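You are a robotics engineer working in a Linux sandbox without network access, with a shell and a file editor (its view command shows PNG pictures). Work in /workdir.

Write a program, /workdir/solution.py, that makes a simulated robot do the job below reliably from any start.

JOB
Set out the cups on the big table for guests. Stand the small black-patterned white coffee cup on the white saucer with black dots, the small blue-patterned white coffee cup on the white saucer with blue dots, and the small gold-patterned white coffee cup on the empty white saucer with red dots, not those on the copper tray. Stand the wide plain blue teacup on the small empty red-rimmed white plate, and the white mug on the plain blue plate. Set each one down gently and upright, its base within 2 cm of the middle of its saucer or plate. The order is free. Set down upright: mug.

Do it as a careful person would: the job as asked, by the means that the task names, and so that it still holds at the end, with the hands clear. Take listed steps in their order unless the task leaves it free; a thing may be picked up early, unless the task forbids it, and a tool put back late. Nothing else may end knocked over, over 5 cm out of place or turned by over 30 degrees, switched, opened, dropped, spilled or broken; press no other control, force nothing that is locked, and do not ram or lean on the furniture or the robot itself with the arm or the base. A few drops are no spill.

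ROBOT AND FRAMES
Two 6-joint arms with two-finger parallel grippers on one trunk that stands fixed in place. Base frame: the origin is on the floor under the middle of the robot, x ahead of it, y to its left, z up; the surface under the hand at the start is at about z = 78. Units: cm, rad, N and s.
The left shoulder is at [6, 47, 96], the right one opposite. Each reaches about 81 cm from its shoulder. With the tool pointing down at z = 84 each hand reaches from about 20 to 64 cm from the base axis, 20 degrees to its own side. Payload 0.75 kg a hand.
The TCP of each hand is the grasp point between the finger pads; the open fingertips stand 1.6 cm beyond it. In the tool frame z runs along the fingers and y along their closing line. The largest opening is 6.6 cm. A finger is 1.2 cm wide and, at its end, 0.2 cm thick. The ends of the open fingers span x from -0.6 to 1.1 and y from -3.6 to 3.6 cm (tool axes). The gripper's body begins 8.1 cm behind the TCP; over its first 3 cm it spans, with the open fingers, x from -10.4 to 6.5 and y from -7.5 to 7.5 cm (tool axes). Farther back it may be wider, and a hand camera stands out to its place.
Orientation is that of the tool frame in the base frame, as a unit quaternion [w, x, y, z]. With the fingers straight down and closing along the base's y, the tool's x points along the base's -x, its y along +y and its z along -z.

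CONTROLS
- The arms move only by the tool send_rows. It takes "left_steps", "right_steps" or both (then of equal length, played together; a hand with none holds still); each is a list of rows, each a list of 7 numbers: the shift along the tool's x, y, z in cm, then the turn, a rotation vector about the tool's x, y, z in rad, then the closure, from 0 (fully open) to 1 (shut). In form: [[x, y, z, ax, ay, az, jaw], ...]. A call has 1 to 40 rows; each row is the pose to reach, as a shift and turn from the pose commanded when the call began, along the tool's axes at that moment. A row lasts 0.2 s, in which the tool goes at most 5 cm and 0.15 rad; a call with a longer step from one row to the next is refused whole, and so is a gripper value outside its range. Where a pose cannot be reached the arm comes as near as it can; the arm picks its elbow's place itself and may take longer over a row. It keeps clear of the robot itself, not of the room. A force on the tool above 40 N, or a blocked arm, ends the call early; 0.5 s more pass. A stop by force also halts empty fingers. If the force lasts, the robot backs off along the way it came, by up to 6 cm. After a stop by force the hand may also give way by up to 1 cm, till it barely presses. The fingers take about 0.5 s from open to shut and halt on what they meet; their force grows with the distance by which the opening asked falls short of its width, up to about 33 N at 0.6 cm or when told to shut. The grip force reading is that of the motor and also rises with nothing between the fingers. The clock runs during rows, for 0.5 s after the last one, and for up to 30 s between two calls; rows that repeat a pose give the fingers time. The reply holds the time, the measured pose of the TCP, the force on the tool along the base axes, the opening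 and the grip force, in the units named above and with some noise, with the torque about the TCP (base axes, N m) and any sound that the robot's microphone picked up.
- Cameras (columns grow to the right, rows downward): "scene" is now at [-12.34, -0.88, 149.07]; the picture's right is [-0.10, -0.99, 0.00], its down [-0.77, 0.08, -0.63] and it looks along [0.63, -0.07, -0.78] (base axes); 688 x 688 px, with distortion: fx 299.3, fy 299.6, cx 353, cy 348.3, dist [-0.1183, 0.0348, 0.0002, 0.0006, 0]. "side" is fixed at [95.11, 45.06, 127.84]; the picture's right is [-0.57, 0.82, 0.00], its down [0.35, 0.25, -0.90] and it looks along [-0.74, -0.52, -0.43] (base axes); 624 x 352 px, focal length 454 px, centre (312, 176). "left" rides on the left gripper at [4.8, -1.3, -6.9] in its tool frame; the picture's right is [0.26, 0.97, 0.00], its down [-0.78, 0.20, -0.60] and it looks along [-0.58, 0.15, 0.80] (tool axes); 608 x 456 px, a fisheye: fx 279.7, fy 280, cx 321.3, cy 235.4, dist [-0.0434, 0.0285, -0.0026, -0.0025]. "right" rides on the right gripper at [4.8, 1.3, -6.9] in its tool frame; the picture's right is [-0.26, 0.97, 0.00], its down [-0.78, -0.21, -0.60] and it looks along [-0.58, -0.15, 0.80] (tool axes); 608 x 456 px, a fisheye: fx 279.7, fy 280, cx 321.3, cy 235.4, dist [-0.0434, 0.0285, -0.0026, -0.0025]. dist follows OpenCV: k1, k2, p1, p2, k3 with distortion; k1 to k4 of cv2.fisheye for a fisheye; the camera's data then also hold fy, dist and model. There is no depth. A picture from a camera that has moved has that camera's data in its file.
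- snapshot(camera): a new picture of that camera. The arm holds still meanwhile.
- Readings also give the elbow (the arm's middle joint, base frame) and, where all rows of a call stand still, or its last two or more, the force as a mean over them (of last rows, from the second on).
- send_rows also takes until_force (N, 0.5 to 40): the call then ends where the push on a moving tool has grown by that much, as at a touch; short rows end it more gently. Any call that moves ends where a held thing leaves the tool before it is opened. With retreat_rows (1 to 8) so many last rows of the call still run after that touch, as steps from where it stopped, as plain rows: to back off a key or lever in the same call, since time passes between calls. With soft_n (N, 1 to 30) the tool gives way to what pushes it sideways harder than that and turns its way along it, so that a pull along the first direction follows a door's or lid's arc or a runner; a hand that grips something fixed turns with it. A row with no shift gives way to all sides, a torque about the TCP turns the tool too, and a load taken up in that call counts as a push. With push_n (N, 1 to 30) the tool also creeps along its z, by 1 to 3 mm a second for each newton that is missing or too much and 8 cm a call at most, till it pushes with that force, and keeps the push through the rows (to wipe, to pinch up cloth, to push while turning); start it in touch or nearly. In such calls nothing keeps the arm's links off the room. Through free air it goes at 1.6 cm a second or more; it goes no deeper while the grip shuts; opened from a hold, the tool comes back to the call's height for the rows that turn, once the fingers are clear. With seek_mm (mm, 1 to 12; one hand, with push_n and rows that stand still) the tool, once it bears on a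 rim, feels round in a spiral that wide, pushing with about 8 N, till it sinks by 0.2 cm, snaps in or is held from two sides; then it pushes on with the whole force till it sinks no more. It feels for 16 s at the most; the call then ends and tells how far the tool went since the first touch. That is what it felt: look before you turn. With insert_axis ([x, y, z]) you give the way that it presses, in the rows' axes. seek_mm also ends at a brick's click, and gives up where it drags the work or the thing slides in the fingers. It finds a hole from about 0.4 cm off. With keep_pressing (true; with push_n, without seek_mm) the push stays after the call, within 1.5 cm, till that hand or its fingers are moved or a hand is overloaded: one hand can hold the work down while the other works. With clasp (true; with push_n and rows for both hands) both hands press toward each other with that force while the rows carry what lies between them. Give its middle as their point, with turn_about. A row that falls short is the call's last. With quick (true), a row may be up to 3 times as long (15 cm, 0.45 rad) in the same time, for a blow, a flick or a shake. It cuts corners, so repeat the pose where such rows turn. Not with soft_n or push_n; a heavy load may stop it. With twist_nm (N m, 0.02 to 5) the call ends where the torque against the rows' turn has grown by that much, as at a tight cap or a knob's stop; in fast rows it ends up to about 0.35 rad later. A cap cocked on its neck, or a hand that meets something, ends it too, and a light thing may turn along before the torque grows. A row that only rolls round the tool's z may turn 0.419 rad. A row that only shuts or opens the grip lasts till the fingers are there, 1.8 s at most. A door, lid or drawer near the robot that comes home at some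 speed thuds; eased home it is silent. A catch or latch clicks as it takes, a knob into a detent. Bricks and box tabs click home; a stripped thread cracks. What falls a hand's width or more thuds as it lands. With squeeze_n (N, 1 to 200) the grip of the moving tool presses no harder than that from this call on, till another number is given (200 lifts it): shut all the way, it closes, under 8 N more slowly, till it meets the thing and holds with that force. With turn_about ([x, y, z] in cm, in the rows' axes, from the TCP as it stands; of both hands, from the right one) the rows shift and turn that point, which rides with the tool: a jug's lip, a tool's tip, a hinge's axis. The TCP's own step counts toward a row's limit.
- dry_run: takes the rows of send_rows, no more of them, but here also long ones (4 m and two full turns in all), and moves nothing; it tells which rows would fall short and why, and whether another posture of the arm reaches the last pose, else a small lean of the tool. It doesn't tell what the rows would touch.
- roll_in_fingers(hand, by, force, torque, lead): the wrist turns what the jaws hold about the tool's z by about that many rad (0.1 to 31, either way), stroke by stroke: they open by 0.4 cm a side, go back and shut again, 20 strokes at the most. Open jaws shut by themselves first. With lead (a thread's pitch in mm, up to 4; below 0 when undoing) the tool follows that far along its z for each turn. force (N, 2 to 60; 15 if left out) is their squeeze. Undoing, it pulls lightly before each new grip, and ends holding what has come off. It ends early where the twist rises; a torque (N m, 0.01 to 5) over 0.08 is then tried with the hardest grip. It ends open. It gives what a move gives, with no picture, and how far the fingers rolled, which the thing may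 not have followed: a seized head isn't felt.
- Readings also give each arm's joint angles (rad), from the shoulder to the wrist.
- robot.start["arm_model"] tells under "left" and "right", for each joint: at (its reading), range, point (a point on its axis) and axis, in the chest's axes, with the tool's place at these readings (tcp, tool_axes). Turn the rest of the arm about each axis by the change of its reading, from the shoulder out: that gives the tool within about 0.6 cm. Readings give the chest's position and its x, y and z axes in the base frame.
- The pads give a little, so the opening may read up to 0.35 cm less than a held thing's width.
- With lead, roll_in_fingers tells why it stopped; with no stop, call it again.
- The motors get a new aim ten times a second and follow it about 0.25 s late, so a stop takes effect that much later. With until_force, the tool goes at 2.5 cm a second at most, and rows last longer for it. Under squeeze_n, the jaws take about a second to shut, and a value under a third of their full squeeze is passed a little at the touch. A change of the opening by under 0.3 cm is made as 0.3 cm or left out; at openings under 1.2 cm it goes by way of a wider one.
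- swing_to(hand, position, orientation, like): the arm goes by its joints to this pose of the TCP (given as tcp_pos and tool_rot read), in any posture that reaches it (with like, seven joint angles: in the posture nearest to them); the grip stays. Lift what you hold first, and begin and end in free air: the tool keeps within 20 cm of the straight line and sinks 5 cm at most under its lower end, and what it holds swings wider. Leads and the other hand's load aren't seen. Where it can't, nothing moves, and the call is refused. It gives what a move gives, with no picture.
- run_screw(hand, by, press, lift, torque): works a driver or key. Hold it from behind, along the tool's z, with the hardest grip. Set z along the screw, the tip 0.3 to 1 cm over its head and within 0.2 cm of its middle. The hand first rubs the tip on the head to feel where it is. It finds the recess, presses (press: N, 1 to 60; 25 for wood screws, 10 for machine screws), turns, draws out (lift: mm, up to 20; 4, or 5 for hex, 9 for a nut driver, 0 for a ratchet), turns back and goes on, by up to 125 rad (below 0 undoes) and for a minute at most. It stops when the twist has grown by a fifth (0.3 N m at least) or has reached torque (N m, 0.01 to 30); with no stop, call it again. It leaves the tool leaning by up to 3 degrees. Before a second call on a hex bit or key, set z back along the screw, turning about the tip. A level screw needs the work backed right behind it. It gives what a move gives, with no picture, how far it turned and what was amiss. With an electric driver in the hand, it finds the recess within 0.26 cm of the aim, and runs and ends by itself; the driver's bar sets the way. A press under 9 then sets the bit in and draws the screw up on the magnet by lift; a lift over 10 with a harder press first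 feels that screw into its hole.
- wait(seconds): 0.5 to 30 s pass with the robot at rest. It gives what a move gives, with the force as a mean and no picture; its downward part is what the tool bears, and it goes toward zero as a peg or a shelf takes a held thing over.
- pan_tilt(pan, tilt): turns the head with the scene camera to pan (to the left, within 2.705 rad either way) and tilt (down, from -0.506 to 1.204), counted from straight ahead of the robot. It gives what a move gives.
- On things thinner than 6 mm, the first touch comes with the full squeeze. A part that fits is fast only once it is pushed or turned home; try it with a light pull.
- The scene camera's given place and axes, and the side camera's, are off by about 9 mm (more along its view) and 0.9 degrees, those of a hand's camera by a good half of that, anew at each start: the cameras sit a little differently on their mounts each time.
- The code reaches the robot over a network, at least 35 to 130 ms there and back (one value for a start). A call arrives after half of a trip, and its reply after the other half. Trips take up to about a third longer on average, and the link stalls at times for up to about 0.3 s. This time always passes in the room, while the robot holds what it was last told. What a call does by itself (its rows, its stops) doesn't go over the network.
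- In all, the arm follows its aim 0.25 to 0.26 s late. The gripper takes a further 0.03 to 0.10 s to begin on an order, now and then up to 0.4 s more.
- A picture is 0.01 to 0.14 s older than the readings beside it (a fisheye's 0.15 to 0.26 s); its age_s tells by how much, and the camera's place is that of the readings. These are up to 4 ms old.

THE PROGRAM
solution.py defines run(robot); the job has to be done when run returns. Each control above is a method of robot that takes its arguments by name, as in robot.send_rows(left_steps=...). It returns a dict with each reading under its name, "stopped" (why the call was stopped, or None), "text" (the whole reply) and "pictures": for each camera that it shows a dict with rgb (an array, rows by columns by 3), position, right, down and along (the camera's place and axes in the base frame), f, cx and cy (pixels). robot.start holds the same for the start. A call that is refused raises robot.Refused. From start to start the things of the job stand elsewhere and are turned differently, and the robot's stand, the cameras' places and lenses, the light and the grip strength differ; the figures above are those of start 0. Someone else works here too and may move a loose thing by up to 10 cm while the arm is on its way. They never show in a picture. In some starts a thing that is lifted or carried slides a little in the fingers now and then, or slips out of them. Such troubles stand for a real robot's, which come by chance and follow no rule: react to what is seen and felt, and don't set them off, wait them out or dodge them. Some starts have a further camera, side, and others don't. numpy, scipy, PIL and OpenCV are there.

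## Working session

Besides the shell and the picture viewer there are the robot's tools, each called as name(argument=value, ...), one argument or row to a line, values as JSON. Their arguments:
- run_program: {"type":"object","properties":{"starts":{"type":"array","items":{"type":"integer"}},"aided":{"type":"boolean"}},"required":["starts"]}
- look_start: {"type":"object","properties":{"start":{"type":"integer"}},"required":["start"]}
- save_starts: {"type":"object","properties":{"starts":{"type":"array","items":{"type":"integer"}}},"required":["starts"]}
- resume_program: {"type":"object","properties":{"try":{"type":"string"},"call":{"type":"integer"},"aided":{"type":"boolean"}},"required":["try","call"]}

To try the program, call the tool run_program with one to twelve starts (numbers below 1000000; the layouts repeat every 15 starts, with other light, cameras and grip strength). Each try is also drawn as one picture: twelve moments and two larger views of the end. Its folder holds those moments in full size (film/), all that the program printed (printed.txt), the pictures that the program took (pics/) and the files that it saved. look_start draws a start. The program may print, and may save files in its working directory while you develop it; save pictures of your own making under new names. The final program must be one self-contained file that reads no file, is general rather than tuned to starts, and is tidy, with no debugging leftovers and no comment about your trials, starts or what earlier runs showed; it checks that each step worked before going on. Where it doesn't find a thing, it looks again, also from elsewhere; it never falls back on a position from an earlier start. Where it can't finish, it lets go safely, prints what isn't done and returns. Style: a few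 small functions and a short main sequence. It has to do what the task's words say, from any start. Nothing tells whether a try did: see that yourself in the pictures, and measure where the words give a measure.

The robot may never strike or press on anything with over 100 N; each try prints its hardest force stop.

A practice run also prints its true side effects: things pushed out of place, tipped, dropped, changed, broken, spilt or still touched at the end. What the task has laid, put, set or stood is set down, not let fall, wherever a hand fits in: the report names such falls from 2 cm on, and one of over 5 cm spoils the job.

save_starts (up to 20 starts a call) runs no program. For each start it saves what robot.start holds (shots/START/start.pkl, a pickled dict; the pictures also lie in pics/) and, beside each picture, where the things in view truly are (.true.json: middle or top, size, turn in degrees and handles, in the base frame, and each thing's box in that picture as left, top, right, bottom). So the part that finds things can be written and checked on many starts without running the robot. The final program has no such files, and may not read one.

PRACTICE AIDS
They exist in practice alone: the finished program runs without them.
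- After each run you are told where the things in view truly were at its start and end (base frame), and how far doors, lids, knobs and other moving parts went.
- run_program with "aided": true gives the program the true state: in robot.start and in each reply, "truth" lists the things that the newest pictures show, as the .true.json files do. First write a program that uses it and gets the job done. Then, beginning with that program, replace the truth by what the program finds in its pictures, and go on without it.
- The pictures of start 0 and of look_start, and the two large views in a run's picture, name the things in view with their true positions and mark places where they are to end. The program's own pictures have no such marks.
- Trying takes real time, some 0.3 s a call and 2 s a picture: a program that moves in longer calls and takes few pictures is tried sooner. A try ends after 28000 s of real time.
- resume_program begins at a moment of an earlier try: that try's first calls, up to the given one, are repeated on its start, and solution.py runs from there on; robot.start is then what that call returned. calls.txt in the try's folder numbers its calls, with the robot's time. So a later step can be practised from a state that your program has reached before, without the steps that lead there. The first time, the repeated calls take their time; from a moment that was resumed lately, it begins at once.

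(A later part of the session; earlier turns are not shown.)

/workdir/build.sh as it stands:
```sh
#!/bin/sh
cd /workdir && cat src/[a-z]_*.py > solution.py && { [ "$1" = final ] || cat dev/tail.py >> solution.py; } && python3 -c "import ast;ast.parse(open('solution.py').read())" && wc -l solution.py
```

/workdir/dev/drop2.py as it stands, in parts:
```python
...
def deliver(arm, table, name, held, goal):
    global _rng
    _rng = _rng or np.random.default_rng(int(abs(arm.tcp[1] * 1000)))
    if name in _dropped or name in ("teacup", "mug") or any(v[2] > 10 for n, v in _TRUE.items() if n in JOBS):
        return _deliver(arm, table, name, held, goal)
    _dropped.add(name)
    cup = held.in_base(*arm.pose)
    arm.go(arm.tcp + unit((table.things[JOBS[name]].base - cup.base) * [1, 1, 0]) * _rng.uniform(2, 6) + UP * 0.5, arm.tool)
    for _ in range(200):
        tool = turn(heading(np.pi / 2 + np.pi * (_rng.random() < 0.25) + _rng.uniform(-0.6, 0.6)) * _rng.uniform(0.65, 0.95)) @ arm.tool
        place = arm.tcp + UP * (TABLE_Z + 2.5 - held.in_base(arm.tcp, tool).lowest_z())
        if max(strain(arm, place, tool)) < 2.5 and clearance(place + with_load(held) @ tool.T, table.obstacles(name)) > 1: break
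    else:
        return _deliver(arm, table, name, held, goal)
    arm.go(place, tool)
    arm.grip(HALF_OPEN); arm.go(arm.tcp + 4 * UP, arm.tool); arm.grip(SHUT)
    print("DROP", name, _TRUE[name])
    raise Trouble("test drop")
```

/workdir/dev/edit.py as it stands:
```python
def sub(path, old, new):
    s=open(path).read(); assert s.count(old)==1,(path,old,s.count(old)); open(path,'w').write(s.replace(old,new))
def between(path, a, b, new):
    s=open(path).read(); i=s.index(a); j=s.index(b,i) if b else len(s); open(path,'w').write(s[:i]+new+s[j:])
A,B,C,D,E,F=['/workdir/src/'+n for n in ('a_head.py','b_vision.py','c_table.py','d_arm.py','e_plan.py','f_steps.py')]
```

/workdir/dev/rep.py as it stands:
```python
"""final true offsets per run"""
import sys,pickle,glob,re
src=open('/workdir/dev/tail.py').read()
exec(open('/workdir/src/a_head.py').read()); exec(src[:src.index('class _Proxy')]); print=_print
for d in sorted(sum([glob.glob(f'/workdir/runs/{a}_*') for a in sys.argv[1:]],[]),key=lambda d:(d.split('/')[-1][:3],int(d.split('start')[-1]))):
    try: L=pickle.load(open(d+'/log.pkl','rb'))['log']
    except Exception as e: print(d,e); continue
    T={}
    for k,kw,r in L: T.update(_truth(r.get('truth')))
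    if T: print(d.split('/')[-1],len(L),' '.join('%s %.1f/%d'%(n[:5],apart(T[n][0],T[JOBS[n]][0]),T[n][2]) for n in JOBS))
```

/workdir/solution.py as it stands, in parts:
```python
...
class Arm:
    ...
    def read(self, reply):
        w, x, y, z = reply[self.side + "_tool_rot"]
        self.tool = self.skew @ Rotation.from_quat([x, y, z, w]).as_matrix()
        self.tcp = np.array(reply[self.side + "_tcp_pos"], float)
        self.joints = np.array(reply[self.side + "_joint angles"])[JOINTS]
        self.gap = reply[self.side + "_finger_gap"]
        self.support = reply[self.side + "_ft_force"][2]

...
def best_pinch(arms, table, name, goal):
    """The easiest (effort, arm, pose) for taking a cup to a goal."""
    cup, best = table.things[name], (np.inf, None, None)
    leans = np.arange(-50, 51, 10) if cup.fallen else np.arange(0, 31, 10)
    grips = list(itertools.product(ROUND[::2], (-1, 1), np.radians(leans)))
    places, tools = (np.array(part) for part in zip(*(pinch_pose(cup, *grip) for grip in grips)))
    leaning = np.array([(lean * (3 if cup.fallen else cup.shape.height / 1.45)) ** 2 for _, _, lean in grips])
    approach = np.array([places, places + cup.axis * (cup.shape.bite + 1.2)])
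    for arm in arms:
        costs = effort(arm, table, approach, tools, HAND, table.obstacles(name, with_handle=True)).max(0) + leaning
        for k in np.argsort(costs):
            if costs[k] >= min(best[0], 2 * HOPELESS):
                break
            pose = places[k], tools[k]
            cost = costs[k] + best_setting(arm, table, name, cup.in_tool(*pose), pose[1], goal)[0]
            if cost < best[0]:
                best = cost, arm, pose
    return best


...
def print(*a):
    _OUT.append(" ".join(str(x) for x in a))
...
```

run_program(
  starts=[70,76,89,90],
  aided=true,
)

```text
start 70: the program ran to its end; ended at 552 s after 267 calls; force stops 0; side effects: none; picture: runs/023_start70/film.png
truly, at the start (base frame, cm): black patterned coffee cup middle [28.4, -0.6, 80.6], turned 80.0 degrees; black patterned coffee saucer middle [43.0, -0.3, 78.8], turned -90.0 degrees; blue patterned coffee cup middle [26.9, 9.9, 80.6], turned 158.0 degrees; blue patterned coffee saucer middle [43.0, -12.3, 78.8], turned -90.0 degrees; gold patterned coffee cup middle [30.2, -11.0, 80.6], turned -179.0 degrees; tea saucer middle [43.0, 11.7, 78.8], turned -90.0 degrees; teacup middle [26.2, -34.3, 81.1], turned -90.0 degrees; meze plate middle [39.3, -27.6, 79.0], turned -90.0 degrees; mug middle [29.0, 24.1, 82.3], turned -90.0 degrees; blue dessert plate middle [43.0, 27.0, 79.0], turned -90.0 degrees; sugar cube middle [55.0, -19.1, 79.1], turned -91.0 degrees; sugar cube middle [55.0, -21.0, 79.1], turned -92.0 degrees; sugar cube middle [55.0, -22.9, 79.1], turned -90.0 degrees; sugar bowl middle [56.0, -21.2, 79.8], turned -90.0 degrees; sugar cube middle [57.0, -19.1, 79.1], turned -93.0 degrees; sugar cube middle [57.0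, -21.0, 79.1], turned -93.0 degrees
truly, at the end (base frame, cm): black patterned coffee cup middle [43.6, 1.0, 81.1], turned 44.0 degrees; black patterned coffee saucer middle [43.0, -0.3, 78.8], turned -90.0 degrees; blue patterned coffee cup middle [42.6, -10.9, 81.1], turned 95.0 degrees; blue patterned coffee saucer middle [43.0, -12.3, 78.8], turned -90.0 degrees; gold patterned coffee cup middle [43.6, 11.2, 81.1], turned -32.0 degrees; tea saucer middle [43.0, 11.7, 78.8], turned -90.0 degrees; teacup middle [39.5, -28.7, 81.8], turned -85.0 degrees; meze plate middle [39.3, -27.6, 79.0], turned -90.0 degrees; mug middle [43.5, 25.6, 83.0], turned -66.0 degrees; blue dessert plate middle [43.2, 26.9, 79.0], turned -90.0 degrees; cherry stoner plunger middle [56.5, 29.0, 96.2], slid to -0.0 (shut 0.0, open 4.6); walnut middle [53.2, -47.8, 79.9], turned -97.0 degrees; walnut middle [57.0, -45.9, 79.8], turned -179.0 degrees; brass mortar middle [56.0, 54.0, 82.3], turned -90.0 degrees; wooden walnut bowl middle [57.0, -48.7, 80.1], turned -90.0 degrees; walnut middle [57.6, -51.5, 79.9], turned 1.0 degrees
truly, parts that move: cherry stoner plunger slides from 0 (shut) to 46 (open) mm: -0 at the start, -0 to -0 on the way, -0 at the end
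DROP black cup (array([29.73, -2.26, 78.  ]), 64.0, 0)
black cup: test drop
mug: it is no longer where it was
DROP blue cup (array([27.94,  7.14, 78.  ]), 139.0, 0)
blue cup: test drop
DROP gold cup (array([34. , -9.2, 77.7]), 128.0, 71)
gold cup: test drop

start 76: the program ran to its end; ended at 667 s after 321 calls; force stops 0; side effects: none; picture: runs/023_start76/film.png
truly, at the start (base frame, cm): black patterned coffee cup middle [28.2, -4.1, 80.6], turned -160.0 degrees; black patterned coffee saucer middle [42.5, -5.3, 78.8], turned 87.0 degrees; blue patterned coffee cup middle [32.8, 5.6, 80.6], turned -106.0 degrees; blue patterned coffee saucer middle [48.0, -17.3, 78.8], turned -90.0 degrees; gold patterned coffee cup middle [30.0, -22.3, 80.6], turned 106.0 degrees; tea saucer middle [48.0, 6.7, 78.8], turned -90.0 degrees; teacup middle [30.8, -38.6, 81.1], turned -90.0 degrees; meze plate middle [46.0, -31.0, 79.0], turned -90.0 degrees; mug middle [32.5, 19.7, 82.3], turned -90.0 degrees; blue dessert plate middle [48.0, 22.0, 79.0], turned -90.0 degrees; cherry stoner plunger middle [61.5, 24.0, 96.2], slid to -0.0 (shut 0.0, open 4.6); cherry middle [59.8, 10.1, 79.7], turned -36.0 degrees; sugar cube middle [60.0, -26.0, 79.1], turned -92.0 degrees; sugar cube middle [60.0, -24.1, 79.1], turned -91.0 degrees; sugar cube middle [60.0, -27.9, 79.1], turned -90.0 degrees; sugar bowl middle [61.0, -26.2, 79.8], turned -90.0 degrees
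truly, at the end (base frame, cm): black patterned coffee cup middle [42.0, -4.5, 81.1], turned 107.0 degrees; black patterned coffee saucer middle [42.5, -5.3, 78.8], turned 88.0 degrees; blue patterned coffee cup middle [48.0, -17.9, 81.1], turned -95.0 degrees; blue patterned coffee saucer middle [48.0, -17.3, 78.8], turned -90.0 degrees; gold patterned coffee cup middle [48.9, 7.7, 81.1], turned 35.0 degrees; tea saucer middle [48.0, 6.7, 78.8], turned -90.0 degrees; teacup middle [46.1, -32.0, 81.8], turned -90.0 degrees; meze plate middle [46.0, -31.0, 79.0], turned -90.0 degrees; mug middle [48.8, 20.1, 83.0], turned -61.0 degrees; blue dessert plate middle [48.0, 22.0, 79.0], turned -90.0 degrees; walnut middle [58.2, -52.8, 79.9], turned -97.0 degrees; brass mortar middle [61.0, 49.0, 82.3], turned -90.0 degrees; cherry stoner plunger middle [61.5, 24.0, 96.2], slid to -0.0 (shut 0.0, open 4.6)
truly, parts that move: cherry stoner plunger slides from 0 (shut) to 46 (open) mm: -0 at the start, -0 to -0 on the way, -0 at the end
black cup: it is no longer where it was
DROP black cup (array([41.84, -6.43, 78.5 ]), 121.0, 0)
black cup: test drop
DROP blue cup (array([32.47,  2.55, 78.  ]), -95.0, 0)
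blue cup: test drop
DROP gold cup (array([ 34. , -19.9,  77.6]), 125.0, 87)
gold cup: test drop
SWIVEL #234 gold cup [ 32.8 -22.   78. ] (array([ 33.6, -21.9,  77.6]), 0.0, 87)
gold cup: no safe grip was found

start 89: the program ran to its end; ended at 535 s after 272 calls; force stops 0; side effects: none; picture: runs/023_start89/film.png
truly, at the start (base frame, cm): black patterned coffee cup middle [28.7, 1.1, 80.6], turned 2.0 degrees; black patterned coffee saucer middle [43.0, -0.3, 78.8], turned -90.0 degrees; blue patterned coffee cup middle [27.1, 14.2, 80.6], turned -3.0 degrees; blue patterned coffee saucer middle [43.0, -12.3, 78.8], turned -90.0 degrees; gold patterned coffee cup middle [23.7, -13.6, 80.6], turned 58.0 degrees; tea saucer middle [43.0, 11.7, 78.8], turned -90.0 degrees; teacup middle [27.0, -26.9, 81.1], turned -90.0 degrees; meze plate middle [41.0, -26.0, 79.0], turned -90.0 degrees; mug middle [27.6, 27.7, 82.3], turned -90.0 degrees; blue dessert plate middle [42.2, 31.2, 79.0], turned 177.0 degrees; cherry stoner plunger middle [56.5, 29.0, 96.2], slid to -0.0 (shut 0.0, open 4.6); sugar cube middle [55.0, -19.1, 79.1], turned -91.0 degrees; sugar cube middle [55.0, -21.0, 79.1], turned -92.0 degrees; sugar cube middle [55.0, -22.9, 79.1], turned -90.0 degrees; sugar bowl middle [56.0, -21.2, 79.8], turned -90.0 degrees; cherry middle [54.8, 15.1, 79.7], turned -36.0 degrees
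truly, at the end (base frame, cm): black patterned coffee cup middle [44.0, 0.1, 81.1], turned 16.0 degrees; black patterned coffee saucer middle [43.0, -0.3, 78.8], turned -90.0 degrees; blue patterned coffee cup middle [43.3, -12.5, 81.1], turned -10.0 degrees; blue patterned coffee saucer middle [43.0, -12.3, 78.8], turned -90.0 degrees; gold patterned coffee cup middle [43.4, 13.1, 81.1], turned 44.0 degrees; tea saucer middle [43.0, 11.7, 78.8], turned -90.0 degrees; teacup middle [40.9, -27.2, 81.8], turned -93.0 degrees; meze plate middle [41.0, -26.0, 79.0], turned -90.0 degrees; mug middle [43.0, 29.4, 83.0], turned -67.0 degrees; blue dessert plate middle [42.2, 31.2, 79.0], turned 177.0 degrees; cherry stoner plunger middle [56.5, 29.0, 96.2], slid to -0.0 (shut 0.0, open 4.6); walnut middle [53.2, -47.8, 79.9], turned -97.0 degrees; brass mortar middle [56.0, 54.0, 82.3], turned -90.0 degrees; walnut middle [57.0, -45.9, 79.8], turned -179.0 degrees; wooden walnut bowl middle [57.0, -48.7, 80.1], turned -90.0 degrees; walnut middle [57.6, -51.5, 79.9], turned 1.0 degrees
truly, parts that move: cherry stoner plunger slides from 0 (shut) to 46 (open) mm: -0 at the start, -0 to -0 on the way, -0 at the end
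black cup: it is no longer where it was
DROP black cup (array([31.2, -4.8, 77.8]), 13.0, 39)
black cup: test drop
DROP blue cup (array([30.75, 10.73, 78.  ]), 5.0, 0)
blue cup: test drop
DROP gold cup (array([ 29.8 , -10.35,  78.  ]), 62.0, 0)
gold cup: test drop

start 90: the program ran to its end; ended at 478 s after 238 calls; force stops 0; side effects: none; picture: runs/023_start90/film.png
truly, at the start (base frame, cm): black patterned coffee cup middle [30.2, -1.2, 80.6], turned 18.0 degrees; black patterned coffee saucer middle [43.0, -0.3, 78.8], turned -90.0 degrees; blue patterned coffee cup middle [30.4, 10.2, 80.6], turned -127.0 degrees; blue patterned coffee saucer middle [43.0, -12.3, 78.8], turned -90.0 degrees; gold patterned coffee cup middle [28.7, -12.7, 80.6], turned -41.0 degrees; tea saucer middle [43.0, 11.7, 78.8], turned -90.0 degrees; teacup middle [25.3, -26.7, 81.1], turned -90.0 degrees; meze plate middle [41.0, -26.0, 79.0], turned -90.0 degrees; mug middle [27.6, 23.4, 82.3], turned -90.0 degrees; blue dessert plate middle [43.0, 27.0, 79.0], turned -90.0 degrees; cherry stoner plunger middle [56.5, 29.0, 96.2], slid to -0.0 (shut 0.0, open 4.6); sugar cube middle [55.0, -19.1, 79.1], turned -91.0 degrees; sugar cube middle [55.0, -21.0, 79.1], turned -92.0 degrees; sugar cube middle [55.0, -22.9, 79.1], turned -90.0 degrees; cherry middle [54.8, 15.1, 79.7], turned -36.0 degrees; sugar bowl middle [56.0, -21.2, 79.8], turned -90.0 degrees
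truly, at the end (base frame, cm): black patterned coffee cup middle [43.7, 1.0, 81.1], turned 61.0 degrees; black patterned coffee saucer middle [43.0, -0.3, 78.8], turned -90.0 degrees; blue patterned coffee cup middle [41.9, -11.4, 81.1], turned 151.0 degrees; blue patterned coffee saucer middle [43.0, -12.3, 78.8], turned -90.0 degrees; gold patterned coffee cup middle [43.9, 11.6, 81.1], turned -44.0 degrees; tea saucer middle [43.0, 11.7, 78.8], turned -90.0 degrees; teacup middle [40.9, -26.9, 81.8], turned -94.0 degrees; meze plate middle [41.0, -26.0, 79.0], turned -90.0 degrees; mug middle [43.5, 25.5, 83.0], turned -66.0 degrees; blue dessert plate middle [43.0, 27.0, 79.0], turned -90.0 degrees; cherry stoner plunger middle [56.5, 29.0, 96.2], slid to -0.0 (shut 0.0, open 4.6); walnut middle [53.2, -47.8, 79.9], turned -97.0 degrees; brass mortar middle [56.0, 54.0, 82.3], turned -90.0 degrees; walnut middle [57.0, -45.9, 79.8], turned -179.0 degrees; wooden walnut bowl middle [57.0, -48.7, 80.1], turned -90.0 degrees; walnut middle [57.6, -51.5, 79.9], turned 1.0 degrees
truly, parts that move: cherry stoner plunger slides from 0 (shut) to 46 (open) mm: -0 at the start, -0 to -0 on the way, -0 at the end
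black cup: it is no longer where it was
DROP black cup (array([32.7,  3.5, 77.6]), 3.0, 87)
black cup: test drop
SWIVEL #73 black cup [30.3  0.  78. ] (array([32. ,  0.6, 77.6]), 0.0, 87)
black cup: no safe grip was found
```

```bash
cd /workdir; python3 dev/rep.py 023; sed -i 's/_rng.uniform(0.65, 0.95)/_rng.uniform(0.85, 1.15)/; s/max(strain(arm, place, tool)) < 2.5/max(strain(arm, place, tool)[:4]) < 2.5 and strain(arm, place, tool)[4] < 4/' dev/drop2.py; ./build.sh; cat dev/drop2.py >> solution.py
```

```text
023_start70 267 black 0.7/0 mug 0.4/0 teacu 0.2/0 blue  0.6/0 gold  0.1/0
023_start76 321 black 0.3/0 mug 0.5/0 teacu 0.3/0 blue  0.3/0 gold  0.6/0
023_start89 272 black 0.2/0 mug 0.4/0 teacu 0.1/0 blue  0.5/0 gold  0.8/0
023_start90 238 black 0.6/0 mug 0.2/0 teacu 0.4/0 blue  0.6/0 gold  0.6/0
1128 solution.py
```

run_program(
  starts=[91,92,93,94,97,98],
  aided=true,
)

```text
start 91: the program ran to its end; ended at 789 s after 374 calls; force stops 0; side effects: none; picture: runs/024_start91/film.png
truly, at the start (base frame, cm): black patterned coffee cup middle [28.2, -4.1, 80.6], turned -160.0 degrees; black patterned coffee saucer middle [42.5, -5.3, 78.8], turned 87.0 degrees; blue patterned coffee cup middle [32.8, 5.6, 80.6], turned -106.0 degrees; blue patterned coffee saucer middle [48.0, -17.3, 78.8], turned -90.0 degrees; gold patterned coffee cup middle [30.0, -22.3, 80.6], turned 106.0 degrees; tea saucer middle [48.0, 6.7, 78.8], turned -90.0 degrees; teacup middle [30.8, -38.6, 81.1], turned -90.0 degrees; meze plate middle [46.0, -31.0, 79.0], turned -90.0 degrees; mug middle [32.5, 19.7, 82.3], turned -90.0 degrees; blue dessert plate middle [48.0, 22.0, 79.0], turned -90.0 degrees; sugar cube middle [60.0, -24.1, 79.1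], turned -91.0 degrees; sugar cube middle [60.0, -26.0, 79.1], turned -92.0 degrees; sugar cube middle [60.0, -27.9, 79.1], turned -90.0 degrees; sugar bowl middle [61.0, -26.2, 79.8], turned -90.0 degrees; sugar cube middle [62.0, -24.1, 79.1], turned -93.0 degrees; sugar cube middle [62.0, -26.0, 79.1], turned -93.0 degrees
truly, at the end (base frame, cm): black patterned coffee cup middle [41.7, -6.6, 81.1], turned -139.0 degrees; black patterned coffee saucer middle [42.6, -5.5, 78.8], turned 88.0 degrees; blue patterned coffee cup middle [46.7, -16.4, 81.1], turned 159.0 degrees; blue patterned coffee saucer middle [48.0, -17.3, 78.8], turned -90.0 degrees; gold patterned coffee cup middle [46.9, 6.1, 81.1], turned -135.0 degrees; tea saucer middle [48.0, 6.7, 78.8], turned -90.0 degrees; teacup middle [45.9, -32.1, 81.8], turned -89.0 degrees; meze plate middle [46.0, -31.0, 79.0], turned -90.0 degrees; mug middle [48.8, 20.4, 83.0], turned -67.0 degrees; blue dessert plate middle [48.0, 22.0, 79.0], turned -90.0 degrees; walnut middle [58.2, -52.8, 79.9], turned -97.0 degrees; cherry stoner plunger middle [61.5, 24.0, 96.2], slid to -0.0 (shut 0.0, open 4.6); brass mortar middle [61.0, 49.0, 82.3], turned -90.0 degrees; sugar cube middle [60.0, -27.9, 79.1], turned -90.0 degrees
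truly, parts that move: cherry stoner plunger slides from 0 (shut) to 46 (open) mm: -0 at the start, -0 to -0 on the way, -0 at the end
black cup: it is no longer where it was
DROP black cup (array([43.56, -6.57, 78.5 ]), -141.0, 0)
black cup: test drop
DROP blue cup (array([34.7, 12.9, 78.9]), -138.0, 87)
blue cup: test drop
blue cup: the fingers did not get down over its wall
DROP gold cup (array([ 31.3, -21.5,  77.6]), 66.0, 87)
gold cup: test drop
gold cup: the fingers did not get down over its wall

start 92: the program ran to its end; ended at 628 s after 315 calls; force stops 0; side effects: none; picture: runs/024_start92/film.png
truly, at the start (base frame, cm): black patterned coffee cup middle [29.0, -1.1, 80.6], turned -90.0 degrees; black patterned coffee saucer middle [41.3, -0.5, 78.8], turned -176.0 degrees; blue patterned coffee cup middle [23.7, 8.4, 80.6], turned -118.0 degrees; blue patterned coffee saucer middle [43.0, -12.3, 78.8], turned -90.0 degrees; gold patterned coffee cup middle [24.9, -11.0, 80.6], turned -96.0 degrees; tea saucer middle [43.0, 11.7, 78.8], turned -90.0 degrees; teacup middle [25.9, -32.2, 81.1], turned -90.0 degrees; meze plate middle [40.3, -30.1, 79.0], turned 91.0 degrees; mug middle [29.2, 22.5, 82.3], turned -90.0 degrees; blue dessert plate middle [43.0, 27.0, 79.0], turned -90.0 degrees; cherry stoner plunger middle [56.5, 29.0, 96.2], slid to -0.0 (shut 0.0, open 4.6); cherry middle [54.8, 15.1, 79.7], turned -36.0 degrees; cherry middle [56.9, 17.1, 79.7], turned 52.0 degrees; cherry middle [57.1, 12.9, 79.7], turned 27.0 degrees; sugar cube middle [55.0, -19.1, 79.1], turned -91.0 degrees; sugar cube middle [55.0, -21.0, 79.1], turned -92.0 degrees
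truly, at the end (base frame, cm): black patterned coffee cup middle [43.1, -0.7, 81.1], turned -25.0 degrees; black patterned coffee saucer middle [42.7, 0.5, 78.8], turned -174.0 degrees; blue patterned coffee cup middle [43.7, -11.0, 81.1], turned 66.0 degrees; blue patterned coffee saucer middle [43.0, -12.3, 78.8], turned -90.0 degrees; gold patterned coffee cup middle [43.7, 12.6, 81.1], turned 45.0 degrees; tea saucer middle [43.0, 11.7, 78.8], turned -90.0 degrees; teacup middle [40.2, -31.3, 81.8], turned -93.0 degrees; meze plate middle [40.3, -30.1, 79.0], turned 91.0 degrees; mug middle [43.6, 25.5, 83.0], turned -64.0 degrees; blue dessert plate middle [43.0, 27.0, 79.0], turned -90.0 degrees; cherry stoner plunger middle [56.5, 29.0, 96.2], slid to -0.0 (shut 0.0, open 4.6); walnut middle [53.2, -47.8, 79.9], turned -97.0 degrees; walnut middle [57.0, -45.9, 79.8], turned -179.0 degrees; brass mortar middle [56.0, 54.0, 82.3], turned -90.0 degrees; wooden walnut bowl middle [57.0, -48.7, 80.1], turned -90.0 degrees; walnut middle [57.6, -51.5, 79.9], turned 1.0 degrees
truly, parts that move: cherry stoner plunger slides from 0 (shut) to 46 (open) mm: -0 at the start, -0 to -0 on the way, -0 at the end
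DROP black cup (array([34. , -3.6, 77.5]), -73.0, 63)
black cup: test drop
blue cup: it is no longer where it was
DROP blue cup (array([35.2, -5.4, 77.6]), -160.0, 87)
blue cup: test drop
DROP gold cup (array([29.8, -5.9, 77.6]), -57.0, 87)
gold cup: test drop

start 93: the program ran to its end; ended at 702 s after 341 calls; force stops 0; side effects: none; picture: runs/024_start93/film.png
truly, at the start (base frame, cm): black patterned coffee cup middle [29.0, -3.2, 80.6], turned 1.0 degrees; black patterned coffee saucer middle [43.0, -0.3, 78.8], turned -90.0 degrees; blue patterned coffee cup middle [26.6, 9.2, 80.6], turned -80.0 degrees; blue patterned coffee saucer middle [43.0, -12.3, 78.8], turned -90.0 degrees; gold patterned coffee cup middle [24.4, -12.1, 80.6], turned -41.0 degrees; tea saucer middle [43.0, 11.7, 78.8], turned -90.0 degrees; teacup middle [27.0, -38.1, 81.1], turned -90.0 degrees; meze plate middle [41.5, -31.0, 79.0], turned 2.0 degrees; mug middle [28.7, 34.6, 82.3], turned -90.0 degrees; blue dessert plate middle [43.0, 27.0, 79.0], turned -90.0 degrees; cherry stoner plunger middle [56.5, 29.0, 96.2], slid to -0.0 (shut 0.0, open 4.6); cherry middle [54.8, 15.1, 79.7], turned -36.0 degrees; cherry middle [57.1, 12.9, 79.7], turned 27.0 degrees; cherry middle [56.9, 17.1, 79.7], turned 52.0 degrees; cherry dish middle [57.0, 15.0, 79.0], turned -90.0 degrees; cherry middle [58.7, 15.0, 79.7], turned -13.0 degrees
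truly, at the end (base frame, cm): black patterned coffee cup middle [44.0, 0.1, 81.1], turned -1.0 degrees; black patterned coffee saucer middle [43.0, -0.3, 78.8], turned -90.0 degrees; blue patterned coffee cup middle [43.6, -13.0, 81.1], turned -34.0 degrees; blue patterned coffee saucer middle [43.0, -12.3, 78.8], turned -90.0 degrees; gold patterned coffee cup middle [44.1, 11.9, 81.1], turned -3.0 degrees; tea saucer middle [43.0, 11.7, 78.8], turned -90.0 degrees; teacup middle [41.6, -32.3, 81.8], turned -89.0 degrees; meze plate middle [41.5, -31.0, 79.0], turned 2.0 degrees; mug middle [43.3, 25.3, 83.0], turned -69.0 degrees; blue dessert plate middle [43.0, 27.0, 79.0], turned -90.0 degrees; cherry stoner plunger middle [56.5, 29.0, 96.2], slid to -0.0 (shut 0.0, open 4.6); walnut middle [53.2, -47.8, 79.9], turned -97.0 degrees; walnut middle [57.0, -45.9, 79.8], turned -179.0 degrees; brass mortar middle [56.0, 54.0, 82.3], turned -90.0 degrees; wooden walnut bowl middle [57.0, -48.7, 80.1], turned -90.0 degrees; walnut middle [57.6, -51.5, 79.9], turned 1.0 degrees
truly, parts that move: cherry stoner plunger slides from 0 (shut) to 46 (open) mm: -0 at the start, -0 to -0 on the way, -0 at the end
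DROP black cup (array([28.51, -2.6 , 78.  ]), -21.0, 0)
black cup: test drop
blue cup: it slid to the fingertips
DROP blue cup (array([24.55,  8.22, 78.  ]), -58.0, 0)
blue cup: test drop
blue cup: stopped in row 7 (right hand): the held thing left the tool; the commanded pose is now the measured one
DROP gold cup (array([23.44, -9.81, 78.  ]), -27.0, 0)
gold cup: test drop
gold cup: it is no longer where it was

start 94: the program ran to its end; ended at 647 s after 310 calls; force stops 0; side effects: none; picture: runs/024_start94/film.png
truly, at the start (base frame, cm): black patterned coffee cup middle [24.9, 5.9, 80.6], turned 172.0 degrees; black patterned coffee saucer middle [38.7, 4.6, 78.8], turned 179.0 degrees; blue patterned coffee cup middle [24.2, 18.5, 80.6], turned -165.0 degrees; blue patterned coffee saucer middle [43.0, -7.3, 78.8], turned -90.0 degrees; gold patterned coffee cup middle [24.2, -7.9, 80.6], turned -95.0 degrees; tea saucer middle [43.0, 16.7, 78.8], turned -90.0 degrees; teacup middle [24.9, -20.1, 81.1], turned -90.0 degrees; meze plate middle [41.0, -21.0, 79.0], turned -90.0 degrees; mug middle [29.7, 32.3, 82.3], turned -90.0 degrees; blue dessert plate middle [43.0, 32.0, 79.0], turned -90.0 degrees; cherry stoner plunger middle [56.5, 34.0, 96.2], slid to -0.0 (shut 0.0, open 4.6); sugar cube middle [55.0, -14.1, 79.1], turned -91.0 degrees; sugar cube middle [55.0, -16.0, 79.1], turned -92.0 degrees; sugar cube middle [55.0, -17.9, 79.1], turned -90.0 degrees; sugar bowl middle [56.0, -16.2, 79.8], turned -90.0 degrees; pomegranate half middle [58.9, -3.0, 81.1], turned -90.0 degrees
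truly, at the end (base frame, cm): black patterned coffee cup middle [38.0, 4.0, 81.1], turned -137.0 degrees; black patterned coffee saucer middle [38.7, 4.6, 78.8], turned 179.0 degrees; blue patterned coffee cup middle [42.4, -7.7, 81.1], turned -94.0 degrees; blue patterned coffee saucer middle [43.0, -7.3, 78.8], turned -90.0 degrees; gold patterned coffee cup middle [43.5, 16.0, 81.1], turned -60.0 degrees; tea saucer middle [43.0, 16.7, 78.8], turned -90.0 degrees; teacup middle [41.1, -22.1, 81.8], turned -88.0 degrees; meze plate middle [41.0, -21.0, 79.0], turned -90.0 degrees; mug middle [43.8, 30.5, 83.0], turned -66.0 degrees; blue dessert plate middle [43.0, 32.0, 79.0], turned -90.0 degrees; cherry stoner plunger middle [56.5, 34.0, 96.2], slid to -0.0 (shut 0.0, open 4.6); walnut middle [53.2, -42.8, 79.9], turned -97.0 degrees; walnut middle [57.0, -40.9, 79.8], turned -179.0 degrees; wooden walnut bowl middle [57.0, -43.7, 80.1], turned -90.0 degrees; walnut middle [57.6, -46.5, 79.9], turned 1.0 degrees; cherry stoner middle [58.0, 34.0, 84.5], turned -90.0 degrees
truly, parts that move: cherry stoner plunger slides from 0 (shut) to 46 (open) mm: -0 at the start, -0 to -0 on the way, -0 at the end
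DROP black cup (array([28.65,  4.51, 78.  ]), 174.0, 0)
black cup: test drop
DROP blue cup (array([26.5 , 14.09, 78.  ]), -160.0, 0)
blue cup: test drop
DROP gold cup (array([28.3, -5.2, 77.6]), -93.0, 87)
gold cup: test drop
gold cup: no safe grip was found

start 97: the program ran to its end; ended at 439 s after 232 calls; force stops 0; side effects: none; picture: runs/024_start97/film.png
truly, at the start (base frame, cm): black patterned coffee cup middle [32.5, 5.5, 80.6], turned -7.0 degrees; black patterned coffee saucer middle [48.0, 4.7, 78.8], turned -90.0 degrees; blue patterned coffee cup middle [31.6, 14.7, 80.6], turned 31.0 degrees; blue patterned coffee saucer middle [48.0, -7.3, 78.8], turned -90.0 degrees; gold patterned coffee cup middle [30.1, -6.8, 80.6], turned -111.0 degrees; tea saucer middle [48.0, 16.7, 78.8], turned -90.0 degrees; teacup middle [29.7, -32.7, 81.1], turned -90.0 degrees; meze plate middle [46.0, -21.0, 79.0], turned -90.0 degrees; mug middle [31.5, 32.8, 82.3], turned -90.0 degrees; blue dessert plate middle [45.5, 43.7, 79.0], turned -178.0 degrees; cherry stoner plunger middle [61.5, 34.0, 96.2], slid to -0.0 (shut 0.0, open 4.6); sugar cube middle [60.0, -14.1, 79.1], turned -91.0 degrees; sugar cube middle [60.0, -16.0, 79.1], turned -92.0 degrees; sugar cube middle [60.0, -17.9, 79.1], turned -90.0 degrees; sugar bowl middle [61.0, -16.2, 79.8], turned -90.0 degrees; sugar cube middle [62.0, -14.1, 79.1], turned -93.0 degrees
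truly, at the end (base frame, cm): black patterned coffee cup middle [49.3, 5.9, 81.1], turned 32.0 degrees; black patterned coffee saucer middle [48.0, 4.7, 78.8], turned -90.0 degrees; blue patterned coffee cup middle [48.8, -7.0, 81.1], turned 8.0 degrees; blue patterned coffee saucer middle [48.0, -7.3, 78.8], turned -90.0 degrees; gold patterned coffee cup middle [48.6, 16.1, 81.1], turned -63.0 degrees; tea saucer middle [48.0, 16.7, 78.8], turned -90.0 degrees; teacup middle [46.0, -22.2, 81.8], turned -88.0 degrees; meze plate middle [46.0, -21.0, 79.0], turned -90.0 degrees; mug middle [46.1, 42.2, 83.0], turned -68.0 degrees; blue dessert plate middle [45.5, 43.7, 79.0], turned -178.0 degrees; cherry stoner plunger middle [61.5, 34.0, 96.2], slid to -0.0 (shut 0.0, open 4.6); walnut middle [58.2, -42.8, 79.9], turned -97.0 degrees; walnut middle [62.0, -40.9, 79.8], turned -179.0 degrees; wooden walnut bowl middle [62.0, -43.7, 80.1], turned -90.0 degrees; walnut middle [62.6, -46.5, 79.9], turned 1.0 degrees
truly, parts that move: cherry stoner plunger slides from 0 (shut) to 46 (open) mm: -0 at the start, -0 to -0 on the way, -0 at the end
DROP black cup (array([28.05,  6.03, 78.  ]), -2.0, 0)
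black cup: test drop
DROP blue cup (array([36.09,  9.64, 78.  ]), 33.0, 0)
blue cup: test drop
DROP gold cup (array([36. , -0.7, 83.8]), -104.0, 57)
gold cup: test drop; putting it aside

start 98: the program ran to its end; ended at 1130 s after 513 calls; force stops 0; side effects: coffee cup tipped; coffee cup is still touched; coffee cup was dropped, not set down; picture: runs/024_start98/film.png
truly, at the start (base frame, cm): black patterned coffee cup middle [32.2, -7.3, 80.6], turned -92.0 degrees; black patterned coffee saucer middle [48.0, -5.3, 78.8], turned -90.0 degrees; blue patterned coffee cup middle [28.0, 4.2, 80.6], turned -117.0 degrees; blue patterned coffee saucer middle [45.6, -16.8, 78.8], turned 1.0 degrees; gold patterned coffee cup middle [30.6, -18.5, 80.6], turned -131.0 degrees; tea saucer middle [48.0, 6.7, 78.8], turned -90.0 degrees; teacup middle [28.0, -30.1, 81.1], turned -90.0 degrees; meze plate middle [45.5, -33.6, 79.0], turned 93.0 degrees; mug middle [28.4, 14.9, 82.3], turned -90.0 degrees; blue dessert plate middle [48.0, 22.0, 79.0], turned -90.0 degrees; cherry stoner plunger middle [61.5, 24.0, 96.2], slid to -0.0 (shut 0.0, open 4.6); cherry middle [59.8, 10.1, 79.7], turned -36.0 degrees; cherry middle [61.9, 12.1, 79.7], turned 52.0 degrees; cherry middle [62.1, 7.9, 79.7], turned 27.0 degrees; cherry dish middle [62.0, 10.0, 79.0], turned -90.0 degrees; cherry middle [63.7, 10.0, 79.7], turned -13.0 degrees
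truly, at the end (base frame, cm): black patterned coffee cup middle [47.9, -5.6, 81.1], turned -96.0 degrees; black patterned coffee saucer middle [48.0, -5.3, 78.8], turned -90.0 degrees; blue patterned coffee cup middle [5.2, -10.4, 18.4], turned 20.0 degrees; blue patterned coffee saucer middle [45.6, -16.8, 78.8], turned 1.0 degrees; gold patterned coffee cup middle [29.7, 6.7, 80.6], turned -33.0 degrees; tea saucer middle [48.0, 6.7, 78.8], turned -90.0 degrees; teacup middle [45.5, -35.2, 81.8], turned -89.0 degrees; meze plate middle [45.5, -33.6, 79.0], turned 93.0 degrees; mug middle [48.9, 20.4, 83.0], turned -67.0 degrees; blue dessert plate middle [48.0, 22.0, 79.0], turned -90.0 degrees; brass mortar middle [61.0, 49.0, 82.3], turned -90.0 degrees; cherry stoner plunger middle [61.5, 24.0, 96.2], slid to -0.0 (shut 0.0, open 4.6); walnut middle [58.2, -52.8, 79.9], turned -97.0 degrees
truly, parts that move: cherry stoner plunger slides from 0 (shut) to 46 (open) mm: -0 at the start, -0 to -0 on the way, -0 at the end
black cup: it is no longer where it was
black cup: stopped in row 1 (right hand): the held thing left the tool; the commanded pose is now the measured one
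DROP blue cup (array([  5.2, -10.5,  15.8]), 19.0, 116)
blue cup: test drop
blue cup: the cup or its dish can't be seen
blue cup: the cup or its dish can't be seen
gold cup: no safe grip was found
gold cup: no safe grip was found
gold cup: no safe grip was found
blue cup: the cup or its dish can't be seen
blue cup: the cup or its dish can't be seen
blue cup: the cup or its dish can't be seen
gold cup: no safe grip was found
gold cup: no safe grip was found
gold cup: no safe grip was found
Not done: the blue cup on the blue-dotted saucer.
Not done: the gold cup on the red-dotted saucer.
```

```bash
cd /workdir; python3 dev/rep.py 024; awk '/DROP blue/{f=1} f' runs/024_start98/out.txt | grep -v "map err" | cut -c1-170 | head -60
```

```text
024_start91 374 black 0.6/0 mug 0.2/0 teacu 0.2/0 blue  0.8/0 gold  0.5/0
024_start92 315 black 0.9/0 mug 0.1/0 teacu 0.1/0 blue  0.6/0 gold  0.3/0
024_start93 341 black 0.4/0 mug 0.3/0 teacu 0.1/0 blue  0.2/0 gold  0.4/0
024_start94 310 black 0.1/0 mug 0.2/0 teacu 0.2/0 blue  0.7/0 gold  0.1/0
024_start97 232 black 0.9/0 mug 0.0/0 teacu 0.1/0 blue  0.2/0 gold  0.3/0
024_start98 513 black 0.5/0 mug 0.3/0 teacu 0.3/0 blue  40.9/116 gold  19.0/0
DROP blue cup (array([  5.2, -10.5,  15.8]), 19.0, 116)
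blue cup: test drop
survey #149 missing {'blue cup'} | scores [0.49 0.64 0.59 0.65 0.58 0.45 0.6  0.75 0.72] | set {'black cup': 0.8, 'mug': 1.0, 'teacup': 1.0}
   pose #157 black cup 0.31 [43.83 -2.78 82.53] axis 130 handle 78 -96.0 err [-3.99  2.76  1.13] tilt 32/0
   pose #163 black cup 0.21 [44.89 -3.2  81.93] axis 59 handle 60 -96.0 err [-2.71  2.24  0.51] tilt 22/0
blue cup: the cup or its dish can't be seen
survey #182 missing {'blue cup'} | scores [0.49 0.64 0.59 0.65 0.58 0.45 0.6  0.75 0.72] | set {'black cup': 0.8, 'mug': 1.1, 'teacup': 1.0}
   pose #190 black cup 0.25 [43.55 -4.33 81.93] axis 106 handle 75 -96.0 err [-4.27  1.07  0.3 ] tilt 43/0
   pose #196 black cup 0.18 [44.99 -3.12 81.81] axis 9 handle -82 -96.0 err [-3.    1.63  0.71] tilt 13/0
blue cup: the cup or its dish can't be seen
survey #215 missing {'blue cup'} | scores [0.5  0.63 0.6  0.65 0.58 0.45 0.59 0.75 0.73] | set {'black cup': 0.8, 'mug': 1.0, 'teacup': 0.9}
   pinch cost 32.6 right yaw 119 lean 30
   pinch cost 3.3 right yaw -15 lean 20
   pinch cost 2.5 left yaw -30 lean 20
PLAN gold cup [ 31.07 -17.06  78.  ] 3 right yaw -15 lean 20 -> relay [28.3  8.  78. ]
   track #217 gold cup 0.51 shift [-0.23  0.17  0.25] err [-0.31  0.96  0.25] tilt 0/0
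   handle err 3 (was 4)
   pinch cost 3.1 right yaw -15 lean 20
   track #220 gold cup 0.47 shift [-0.05  0.2  -0.05] err [-0.36  1.17  0.19] tilt 0/0
   handle err 4 (was 3)
   load #225 0.43 gap 0.69 slide [-0.2   0.17  0.53] turn 2 [ 31.1  -16.73  81.66] tilt 2 err [-0.06  1.07 -0.34] tilt 2/2
   way [ 31.51 -14.06  86.45] [ 31.51 -14.06  87.03] [24.63  1.2  87.04] [25.75  8.47 87.05] [25.75  8.47 87.05] yaw 75 lean 19
   load #229 0.40 gap 0.69 slide [ 0.06 -0.03 -0.12] turn 2 [28.48  7.74 82.13] tilt 2 err [-0.42  1.18 -0.37] tilt 2/4
   set #238 gold cup err [-0.63  1.08 -0.42] tilt 0/1 true offset [-19.     0.48   0.  ]
survey #252 missing - | scores [0.51 0.65 0.58 0.41 0.64 0.58 0.45 0.59 0.75 0.73] | set {'black cup': 0.8, 'mug': 1.1, 'teacup': 1.0}
   pinch cost 100.7 left yaw 1 lean 30
   pinch cost 0.2 left yaw -120 lean 1
   pinch cost 100.7 left yaw 1 lean 30
PLAN gold cup [28.69  8.11 78.  ] 101 left yaw 1 lean 30 -> dish [47.34  7.77 78.  ]
gold cup: no safe grip was found
survey #270 missing {'blue cup'} | scores [0.49 0.63 0.6  0.65 0.57 0.45 0.59 0.75 0.72] | set {'black cup': 0.8, 'mug': 1.0, 'teacup': 0.9}
   pinch cost 100.9 left yaw 0 lean 20
   pinch cost 0.2 left yaw -120 lean 1
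   pinch cost 100.9 left yaw 0 lean 20
PLAN gold cup [28.68  8.11 78.  ] 101 left yaw 0 lean 20 -> dish [47.36  7.75 78.  ]
gold cup: no safe grip was found
survey #288 missing {'blue cup'} | scores [0.51 0.65 0.58 0.63 0.57 0.43 0.6  0.75 0.73] | set {'black cup': 0.8, 'mug': 1.1, 'teacup': 1.3}
   pose #296 gold cup 0.44 [28.63  7.89 80.86] axis 16 handle -30 -33.0 err [-0.36  0.72  0.26] tilt 1/0
   pose #302 gold cup 0.42 [29.    8.08 80.84] axis 71 handle -30 -33.0 err [0.02 0.91 0.24] tilt 1/0
   pinch cost 101.1 left yaw 1 lean 30
   pinch cost 0.1 left yaw -120 lean 1
   pinch cost 101.1 left yaw 1 lean 30
PLAN gold cup [28.69  8.06 78.  ] 101 left yaw 1 lean 30 -> dish [47.36  7.75 78.  ]
gold cup: no safe grip was found
survey #321 missing {'blue cup'} | scores [0.49 0.63 0.6  0.65 0.57 0.45 0.59 0.75 0.72] | set {'black cup': 0.8, 'mug': 1.0, 'teacup': 0.9}
   pose #329 black cup 0.38 [45.77  7.61 80.91] axis 177 handle -93 -96.0 err [-2.26 11.52 -0.26] tilt 93/0
   pose #335 black cup 0.41 [45.95  6.45 81.95] axis -60 handle 13 -96.0 err [-1.24 11.39  0.63] tilt 43/0
blue cup: the cup or its dish can't be seen
survey #354 missing {'blue cup'} | scores [0.5  0.65 0.6  0.66 0.56 0.44 0.59 0.75 0.72] | set {'black cup': 0.8, 'mug': 1.0, 'teacup': 1.1}
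   pose #362 black cup 0.39 [45.73  7.69 80.97] axis 177 handle -93 -96.0 err [-2.3  11.62 -0.3 ] tilt 93/0
   pose #368 black cup 0.42 [45.8   6.4  82.06] axis -60 handle 13 -96.0 err [-1.39 11.34  0.74] tilt 43/0
blue cup: the cup or its dish can't be seen
survey #387 missing {'blue cup'} | scores [0.5  0.64 0.6  0.65 0.56 0.45 0.58 0.75 0.72] | set {'black cup': 0.8, 'mug': 1.0, 'teacup': 1.0}
   pose #395 black cup 0.38 [45.68  7.72 81.13] axis 176 handle -94 -96.0 err [-2.36 11.64 -0.13] tilt 92/0
   pose #401 black cup 0.40 [45.78  6.33 81.93] axis -60 handle 19 -96.0 err [-1.41 11.36  0.69] tilt 43/0
blue cup: the cup or its dish can't be seen
survey #420 missing {'blue cup'} | scores [0.5  0.66 0.61 0.66 0.57 0.44 0.59 0.74 0.73] | set {'black cup': 0.8, 'mug': 1.0, 'teacup': 1.1}
   pose #428 gold cup 0.44 [28.69  7.86 80.87] axis 28 handle -30 -33.0 err [-0.3   0.7   0.27] tilt 1/0
   pose #434 gold cup 0.42 [28.99  8.11 80.86] axis 87 handle -30 -33.0 err [0.01 0.95 0.26] tilt 1/0
   pinch cost 98.2 left yaw 1 lean 30
```

```bash
cd /workdir; cat > /tmp/e.py <<'EOF'
exec(open('/workdir/dev/edit.py').read())
sub(E,"cup, best = table.things[name], (np.inf, None, None)","cup, best = table.things[name], (np.inf, arms[0], arms[0].pose)")
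EOF
python3 /tmp/e.py; ./build.sh final; awk 'length>124{print FILENAME":"FNR": "length": "$0}' src/*.py
python3 - <<'EOF'
import ast,re
s=open('/workdir/solution.py').read(); t=ast.parse(s)
names=set()
for n in ast.walk(t):
    if isinstance(n,(ast.FunctionDef,ast.ClassDef)): names.add(n.name)
    if isinstance(n,ast.Name) and isinstance(n.ctx,ast.Store): names.add(n.id)
    if isinstance(n,ast.Attribute) and isinstance(n.ctx,ast.Store): names.add(n.attr)
print('used once:',[n for n in names if len(re.findall(r'\b%s\b'%re.escape(n),s))<2])
print(sorted(((n.end_lineno-n.lineno+1,n.name) for n in ast.walk(t) if isinstance(n,ast.FunctionDef)),reverse=True)[:8])
EOF
grep -nE "open\(|pickle|truth|debug|start [0-9]|trial|earlier" solution.py; grep -n "^# ---" -B3 solution.py | head -50
```

```text
1045 solution.py
src/b_vision.py:98: 127:         return view.edge_score((points - thing.rim) @ turns + rims, directions @ turns, level) - changes ** 2 @ np.array(doubt)
src/b_vision.py:132: 127:     left, middle, right = (np.log(view.sample(view.rgb, thing.ring(2.8, 3.4, angles + step)) + 5) for step in (-0.28, 0, 0.28))
src/b_vision.py:177: 126:     """Give a cup the handle that fits best, neither in the table nor aloft, and add to its score how handle and glaze fit."""
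src/b_vision.py:200: 129:         scores = sum(view.edge_score(points[::2] + shifts[:, None], directions[::2], 0) for view, points, directions in outlines)
src/c_table.py:47: 128:     options = [[(cost, thing) for thing in found if (cost := mismatch(name, thing, known)) < 0] + [(0, None)] for name in names]
src/e_plan.py:88: 130:     """The effort, arm, pinch and goal for a cup's next move: back on its foot, to its dish, or to a spot that both arms reach."""
used once: []
[(26, 'serve'), (24, 'deliver'), (23, 'pinch'), (20, '__init__'), (19, 'swivel'), (18, 'serve_all'), (18, 'go'), (18, 'best_pinch')]
247:        trials = rng.multivariate_normal(mean, cov, count)
248:        best = trials[np.argsort(-score(trials, step // 3))[:count // 10]]
81-    """A step did not work out; the job is taken up again after a fresh look."""
82-
83-
84:# ---------------------------------------------------------------- geometry
--
177-    def in_base(self, place, tool):
178-        return replace(self, base=place + tool @ self.base, axis=tool @ self.axis, handle=tool @ self.handle)
179-
180:# ---------------------------------------------------------------- pictures
--
384-    return max((weigh_pose(views, guess) for guess in found), key=lambda guess: guess.score)
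385-
386-
387:# ---------------------------------------------------------------- the map of the table
--
524-        return Thing(Shape(((0, 0),)), spots[np.argmin(apart(spots, wish) + 3 * crowding ** 2)])
525-
526-
527:# ---------------------------------------------------------------- the arms
--
706-    return map_error * [1, 1, 0]
707-
708-
709:# ---------------------------------------------------------------- choosing grips and ways
--
823-    return min(ways, key=lambda way: way[0])[1]
824-
825-
826:# ---------------------------------------------------------------- the steps
```

```bash
cd /workdir; awk 'length>120 && length<=124{print FILENAME":"FNR": "length": "$0}' src/*.py; sed -n 94,100p src/b_vision.py; sed -n 128,135p src/b_vision.py; sed -n 195,204p src/b_vision.py; sed -n 43,49p src/c_table.py
```

```text
src/a_head.py:50: 121: TEACUP = Shape(((1.9, 0), (2.75, 1), (3.55, 2), (4.0, 3), (4.25, 4.5), (4.4, 6.2)), BLUE, wall=0.2, bite=2.9, flare=0.12,
src/b_vision.py:180: 123:         return np.mean([(2 * match - 1) * view.sample(view.shown, points) for view, match in zip(views, matches)], (0, -1))
src/c_table.py:13: 123:                 thing = fit(view, replace(thing, base=thing.base + UP * dish.shape.well), (0.4, 0.4, 0, 0, 0), np.zeros(5))
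src/c_table.py:81: 121:         """Bring the map of all that stands up to date, and look again from elsewhere while a wanted thing is missing."""
src/c_table.py:87: 124:                 for name, thing in recognise(view, missing, self.things, [self.things[name] for name in self.seen]).items():
src/c_table.py:124: 123:         return np.array(list(itertools.product(np.arange(self.edge + margin, self.dish_row()), range(-40, 41), [TABLE_Z])))
src/e_plan.py:25: 121:     """How awkward these poses are for the arm: stretched out, rolled far round, the wrist straight, the hand slanted."""
    hinges = upright_to(thing.axis).T[:2]

    def score(changes, level):
        turns, rims = turn(changes[:, 3:] @ hinges).transpose(0, 2, 1), thing.rim + changes[:, None, :3]
        return view.edge_score((points - thing.rim) @ turns + rims, directions @ turns, level) - changes ** 2 @ np.array(doubt)

    change, value = best_fit(score, spread, 400 if spread[3] else 150)

def cup_print(view, thing):
    """How much red, green and blue the flowers on a coffee cup take from its white."""
    angles = bearing(view.position - thing.base) + np.linspace(-0.8, 0.8, 41)
    left, middle, right = (np.log(view.sample(view.rgb, thing.ring(2.8, 3.4, angles + step)) + 5) for step in (-0.28, 0, 0.28))
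    darkest = np.argsort((middle - np.minimum(left, right)).sum(1))[:7]
    return ((left + right) / 2 - middle)[darkest].mean(0)

    crowded = clearance((cup.middle + shifts)[:, None], obstacles) < 0.7 * cup.shape.radius
    for tilt, way in [(0, 0.0), *itertools.product((0.4, 0.8, 1.2, 1.5), ROUND[::2])]:
        guess = Thing(cup.shape, np.zeros(3), turn(tilt * heading(way)) @ UP)
        guess.base = np.r_[(cup.middle - guess.middle)[:2], TABLE_Z - guess.lowest_z()]
        outlines = [(view, *outline(guess, view.position)) for view in views]
        scores = sum(view.edge_score(points[::2] + shifts[:, None], directions[::2], 0) for view, points, directions in outlines)
        scores -= crowded
        guesses.append(replace(guess, base=guess.base + shifts[scores.argmax()], score=scores.max()))
    found = sorted(guesses, key=lambda guess: -guess.score)[:10]
    for tipping in (0.15, 0.06):
def recognise(view, names, known, fixed):
    """Share out these names among the sightings so that they fit best and no two things overlap."""
    dishes = [thing for thing in fixed if not thing.shape.is_cup]
    found = [thing for shape in {THINGS[name][0] for name in names} for thing in sightings(view, shape, dishes)]
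    options = [[(cost, thing) for thing in found if (cost := mismatch(name, thing, known)) < 0] + [(0, None)] for name in names]
    for choice in sorted(itertools.product(*options), key=lambda choice: sum(cost for cost, _ in choice)):
        named = {name: thing for name, (_, thing) in zip(names, choice) if thing}
```

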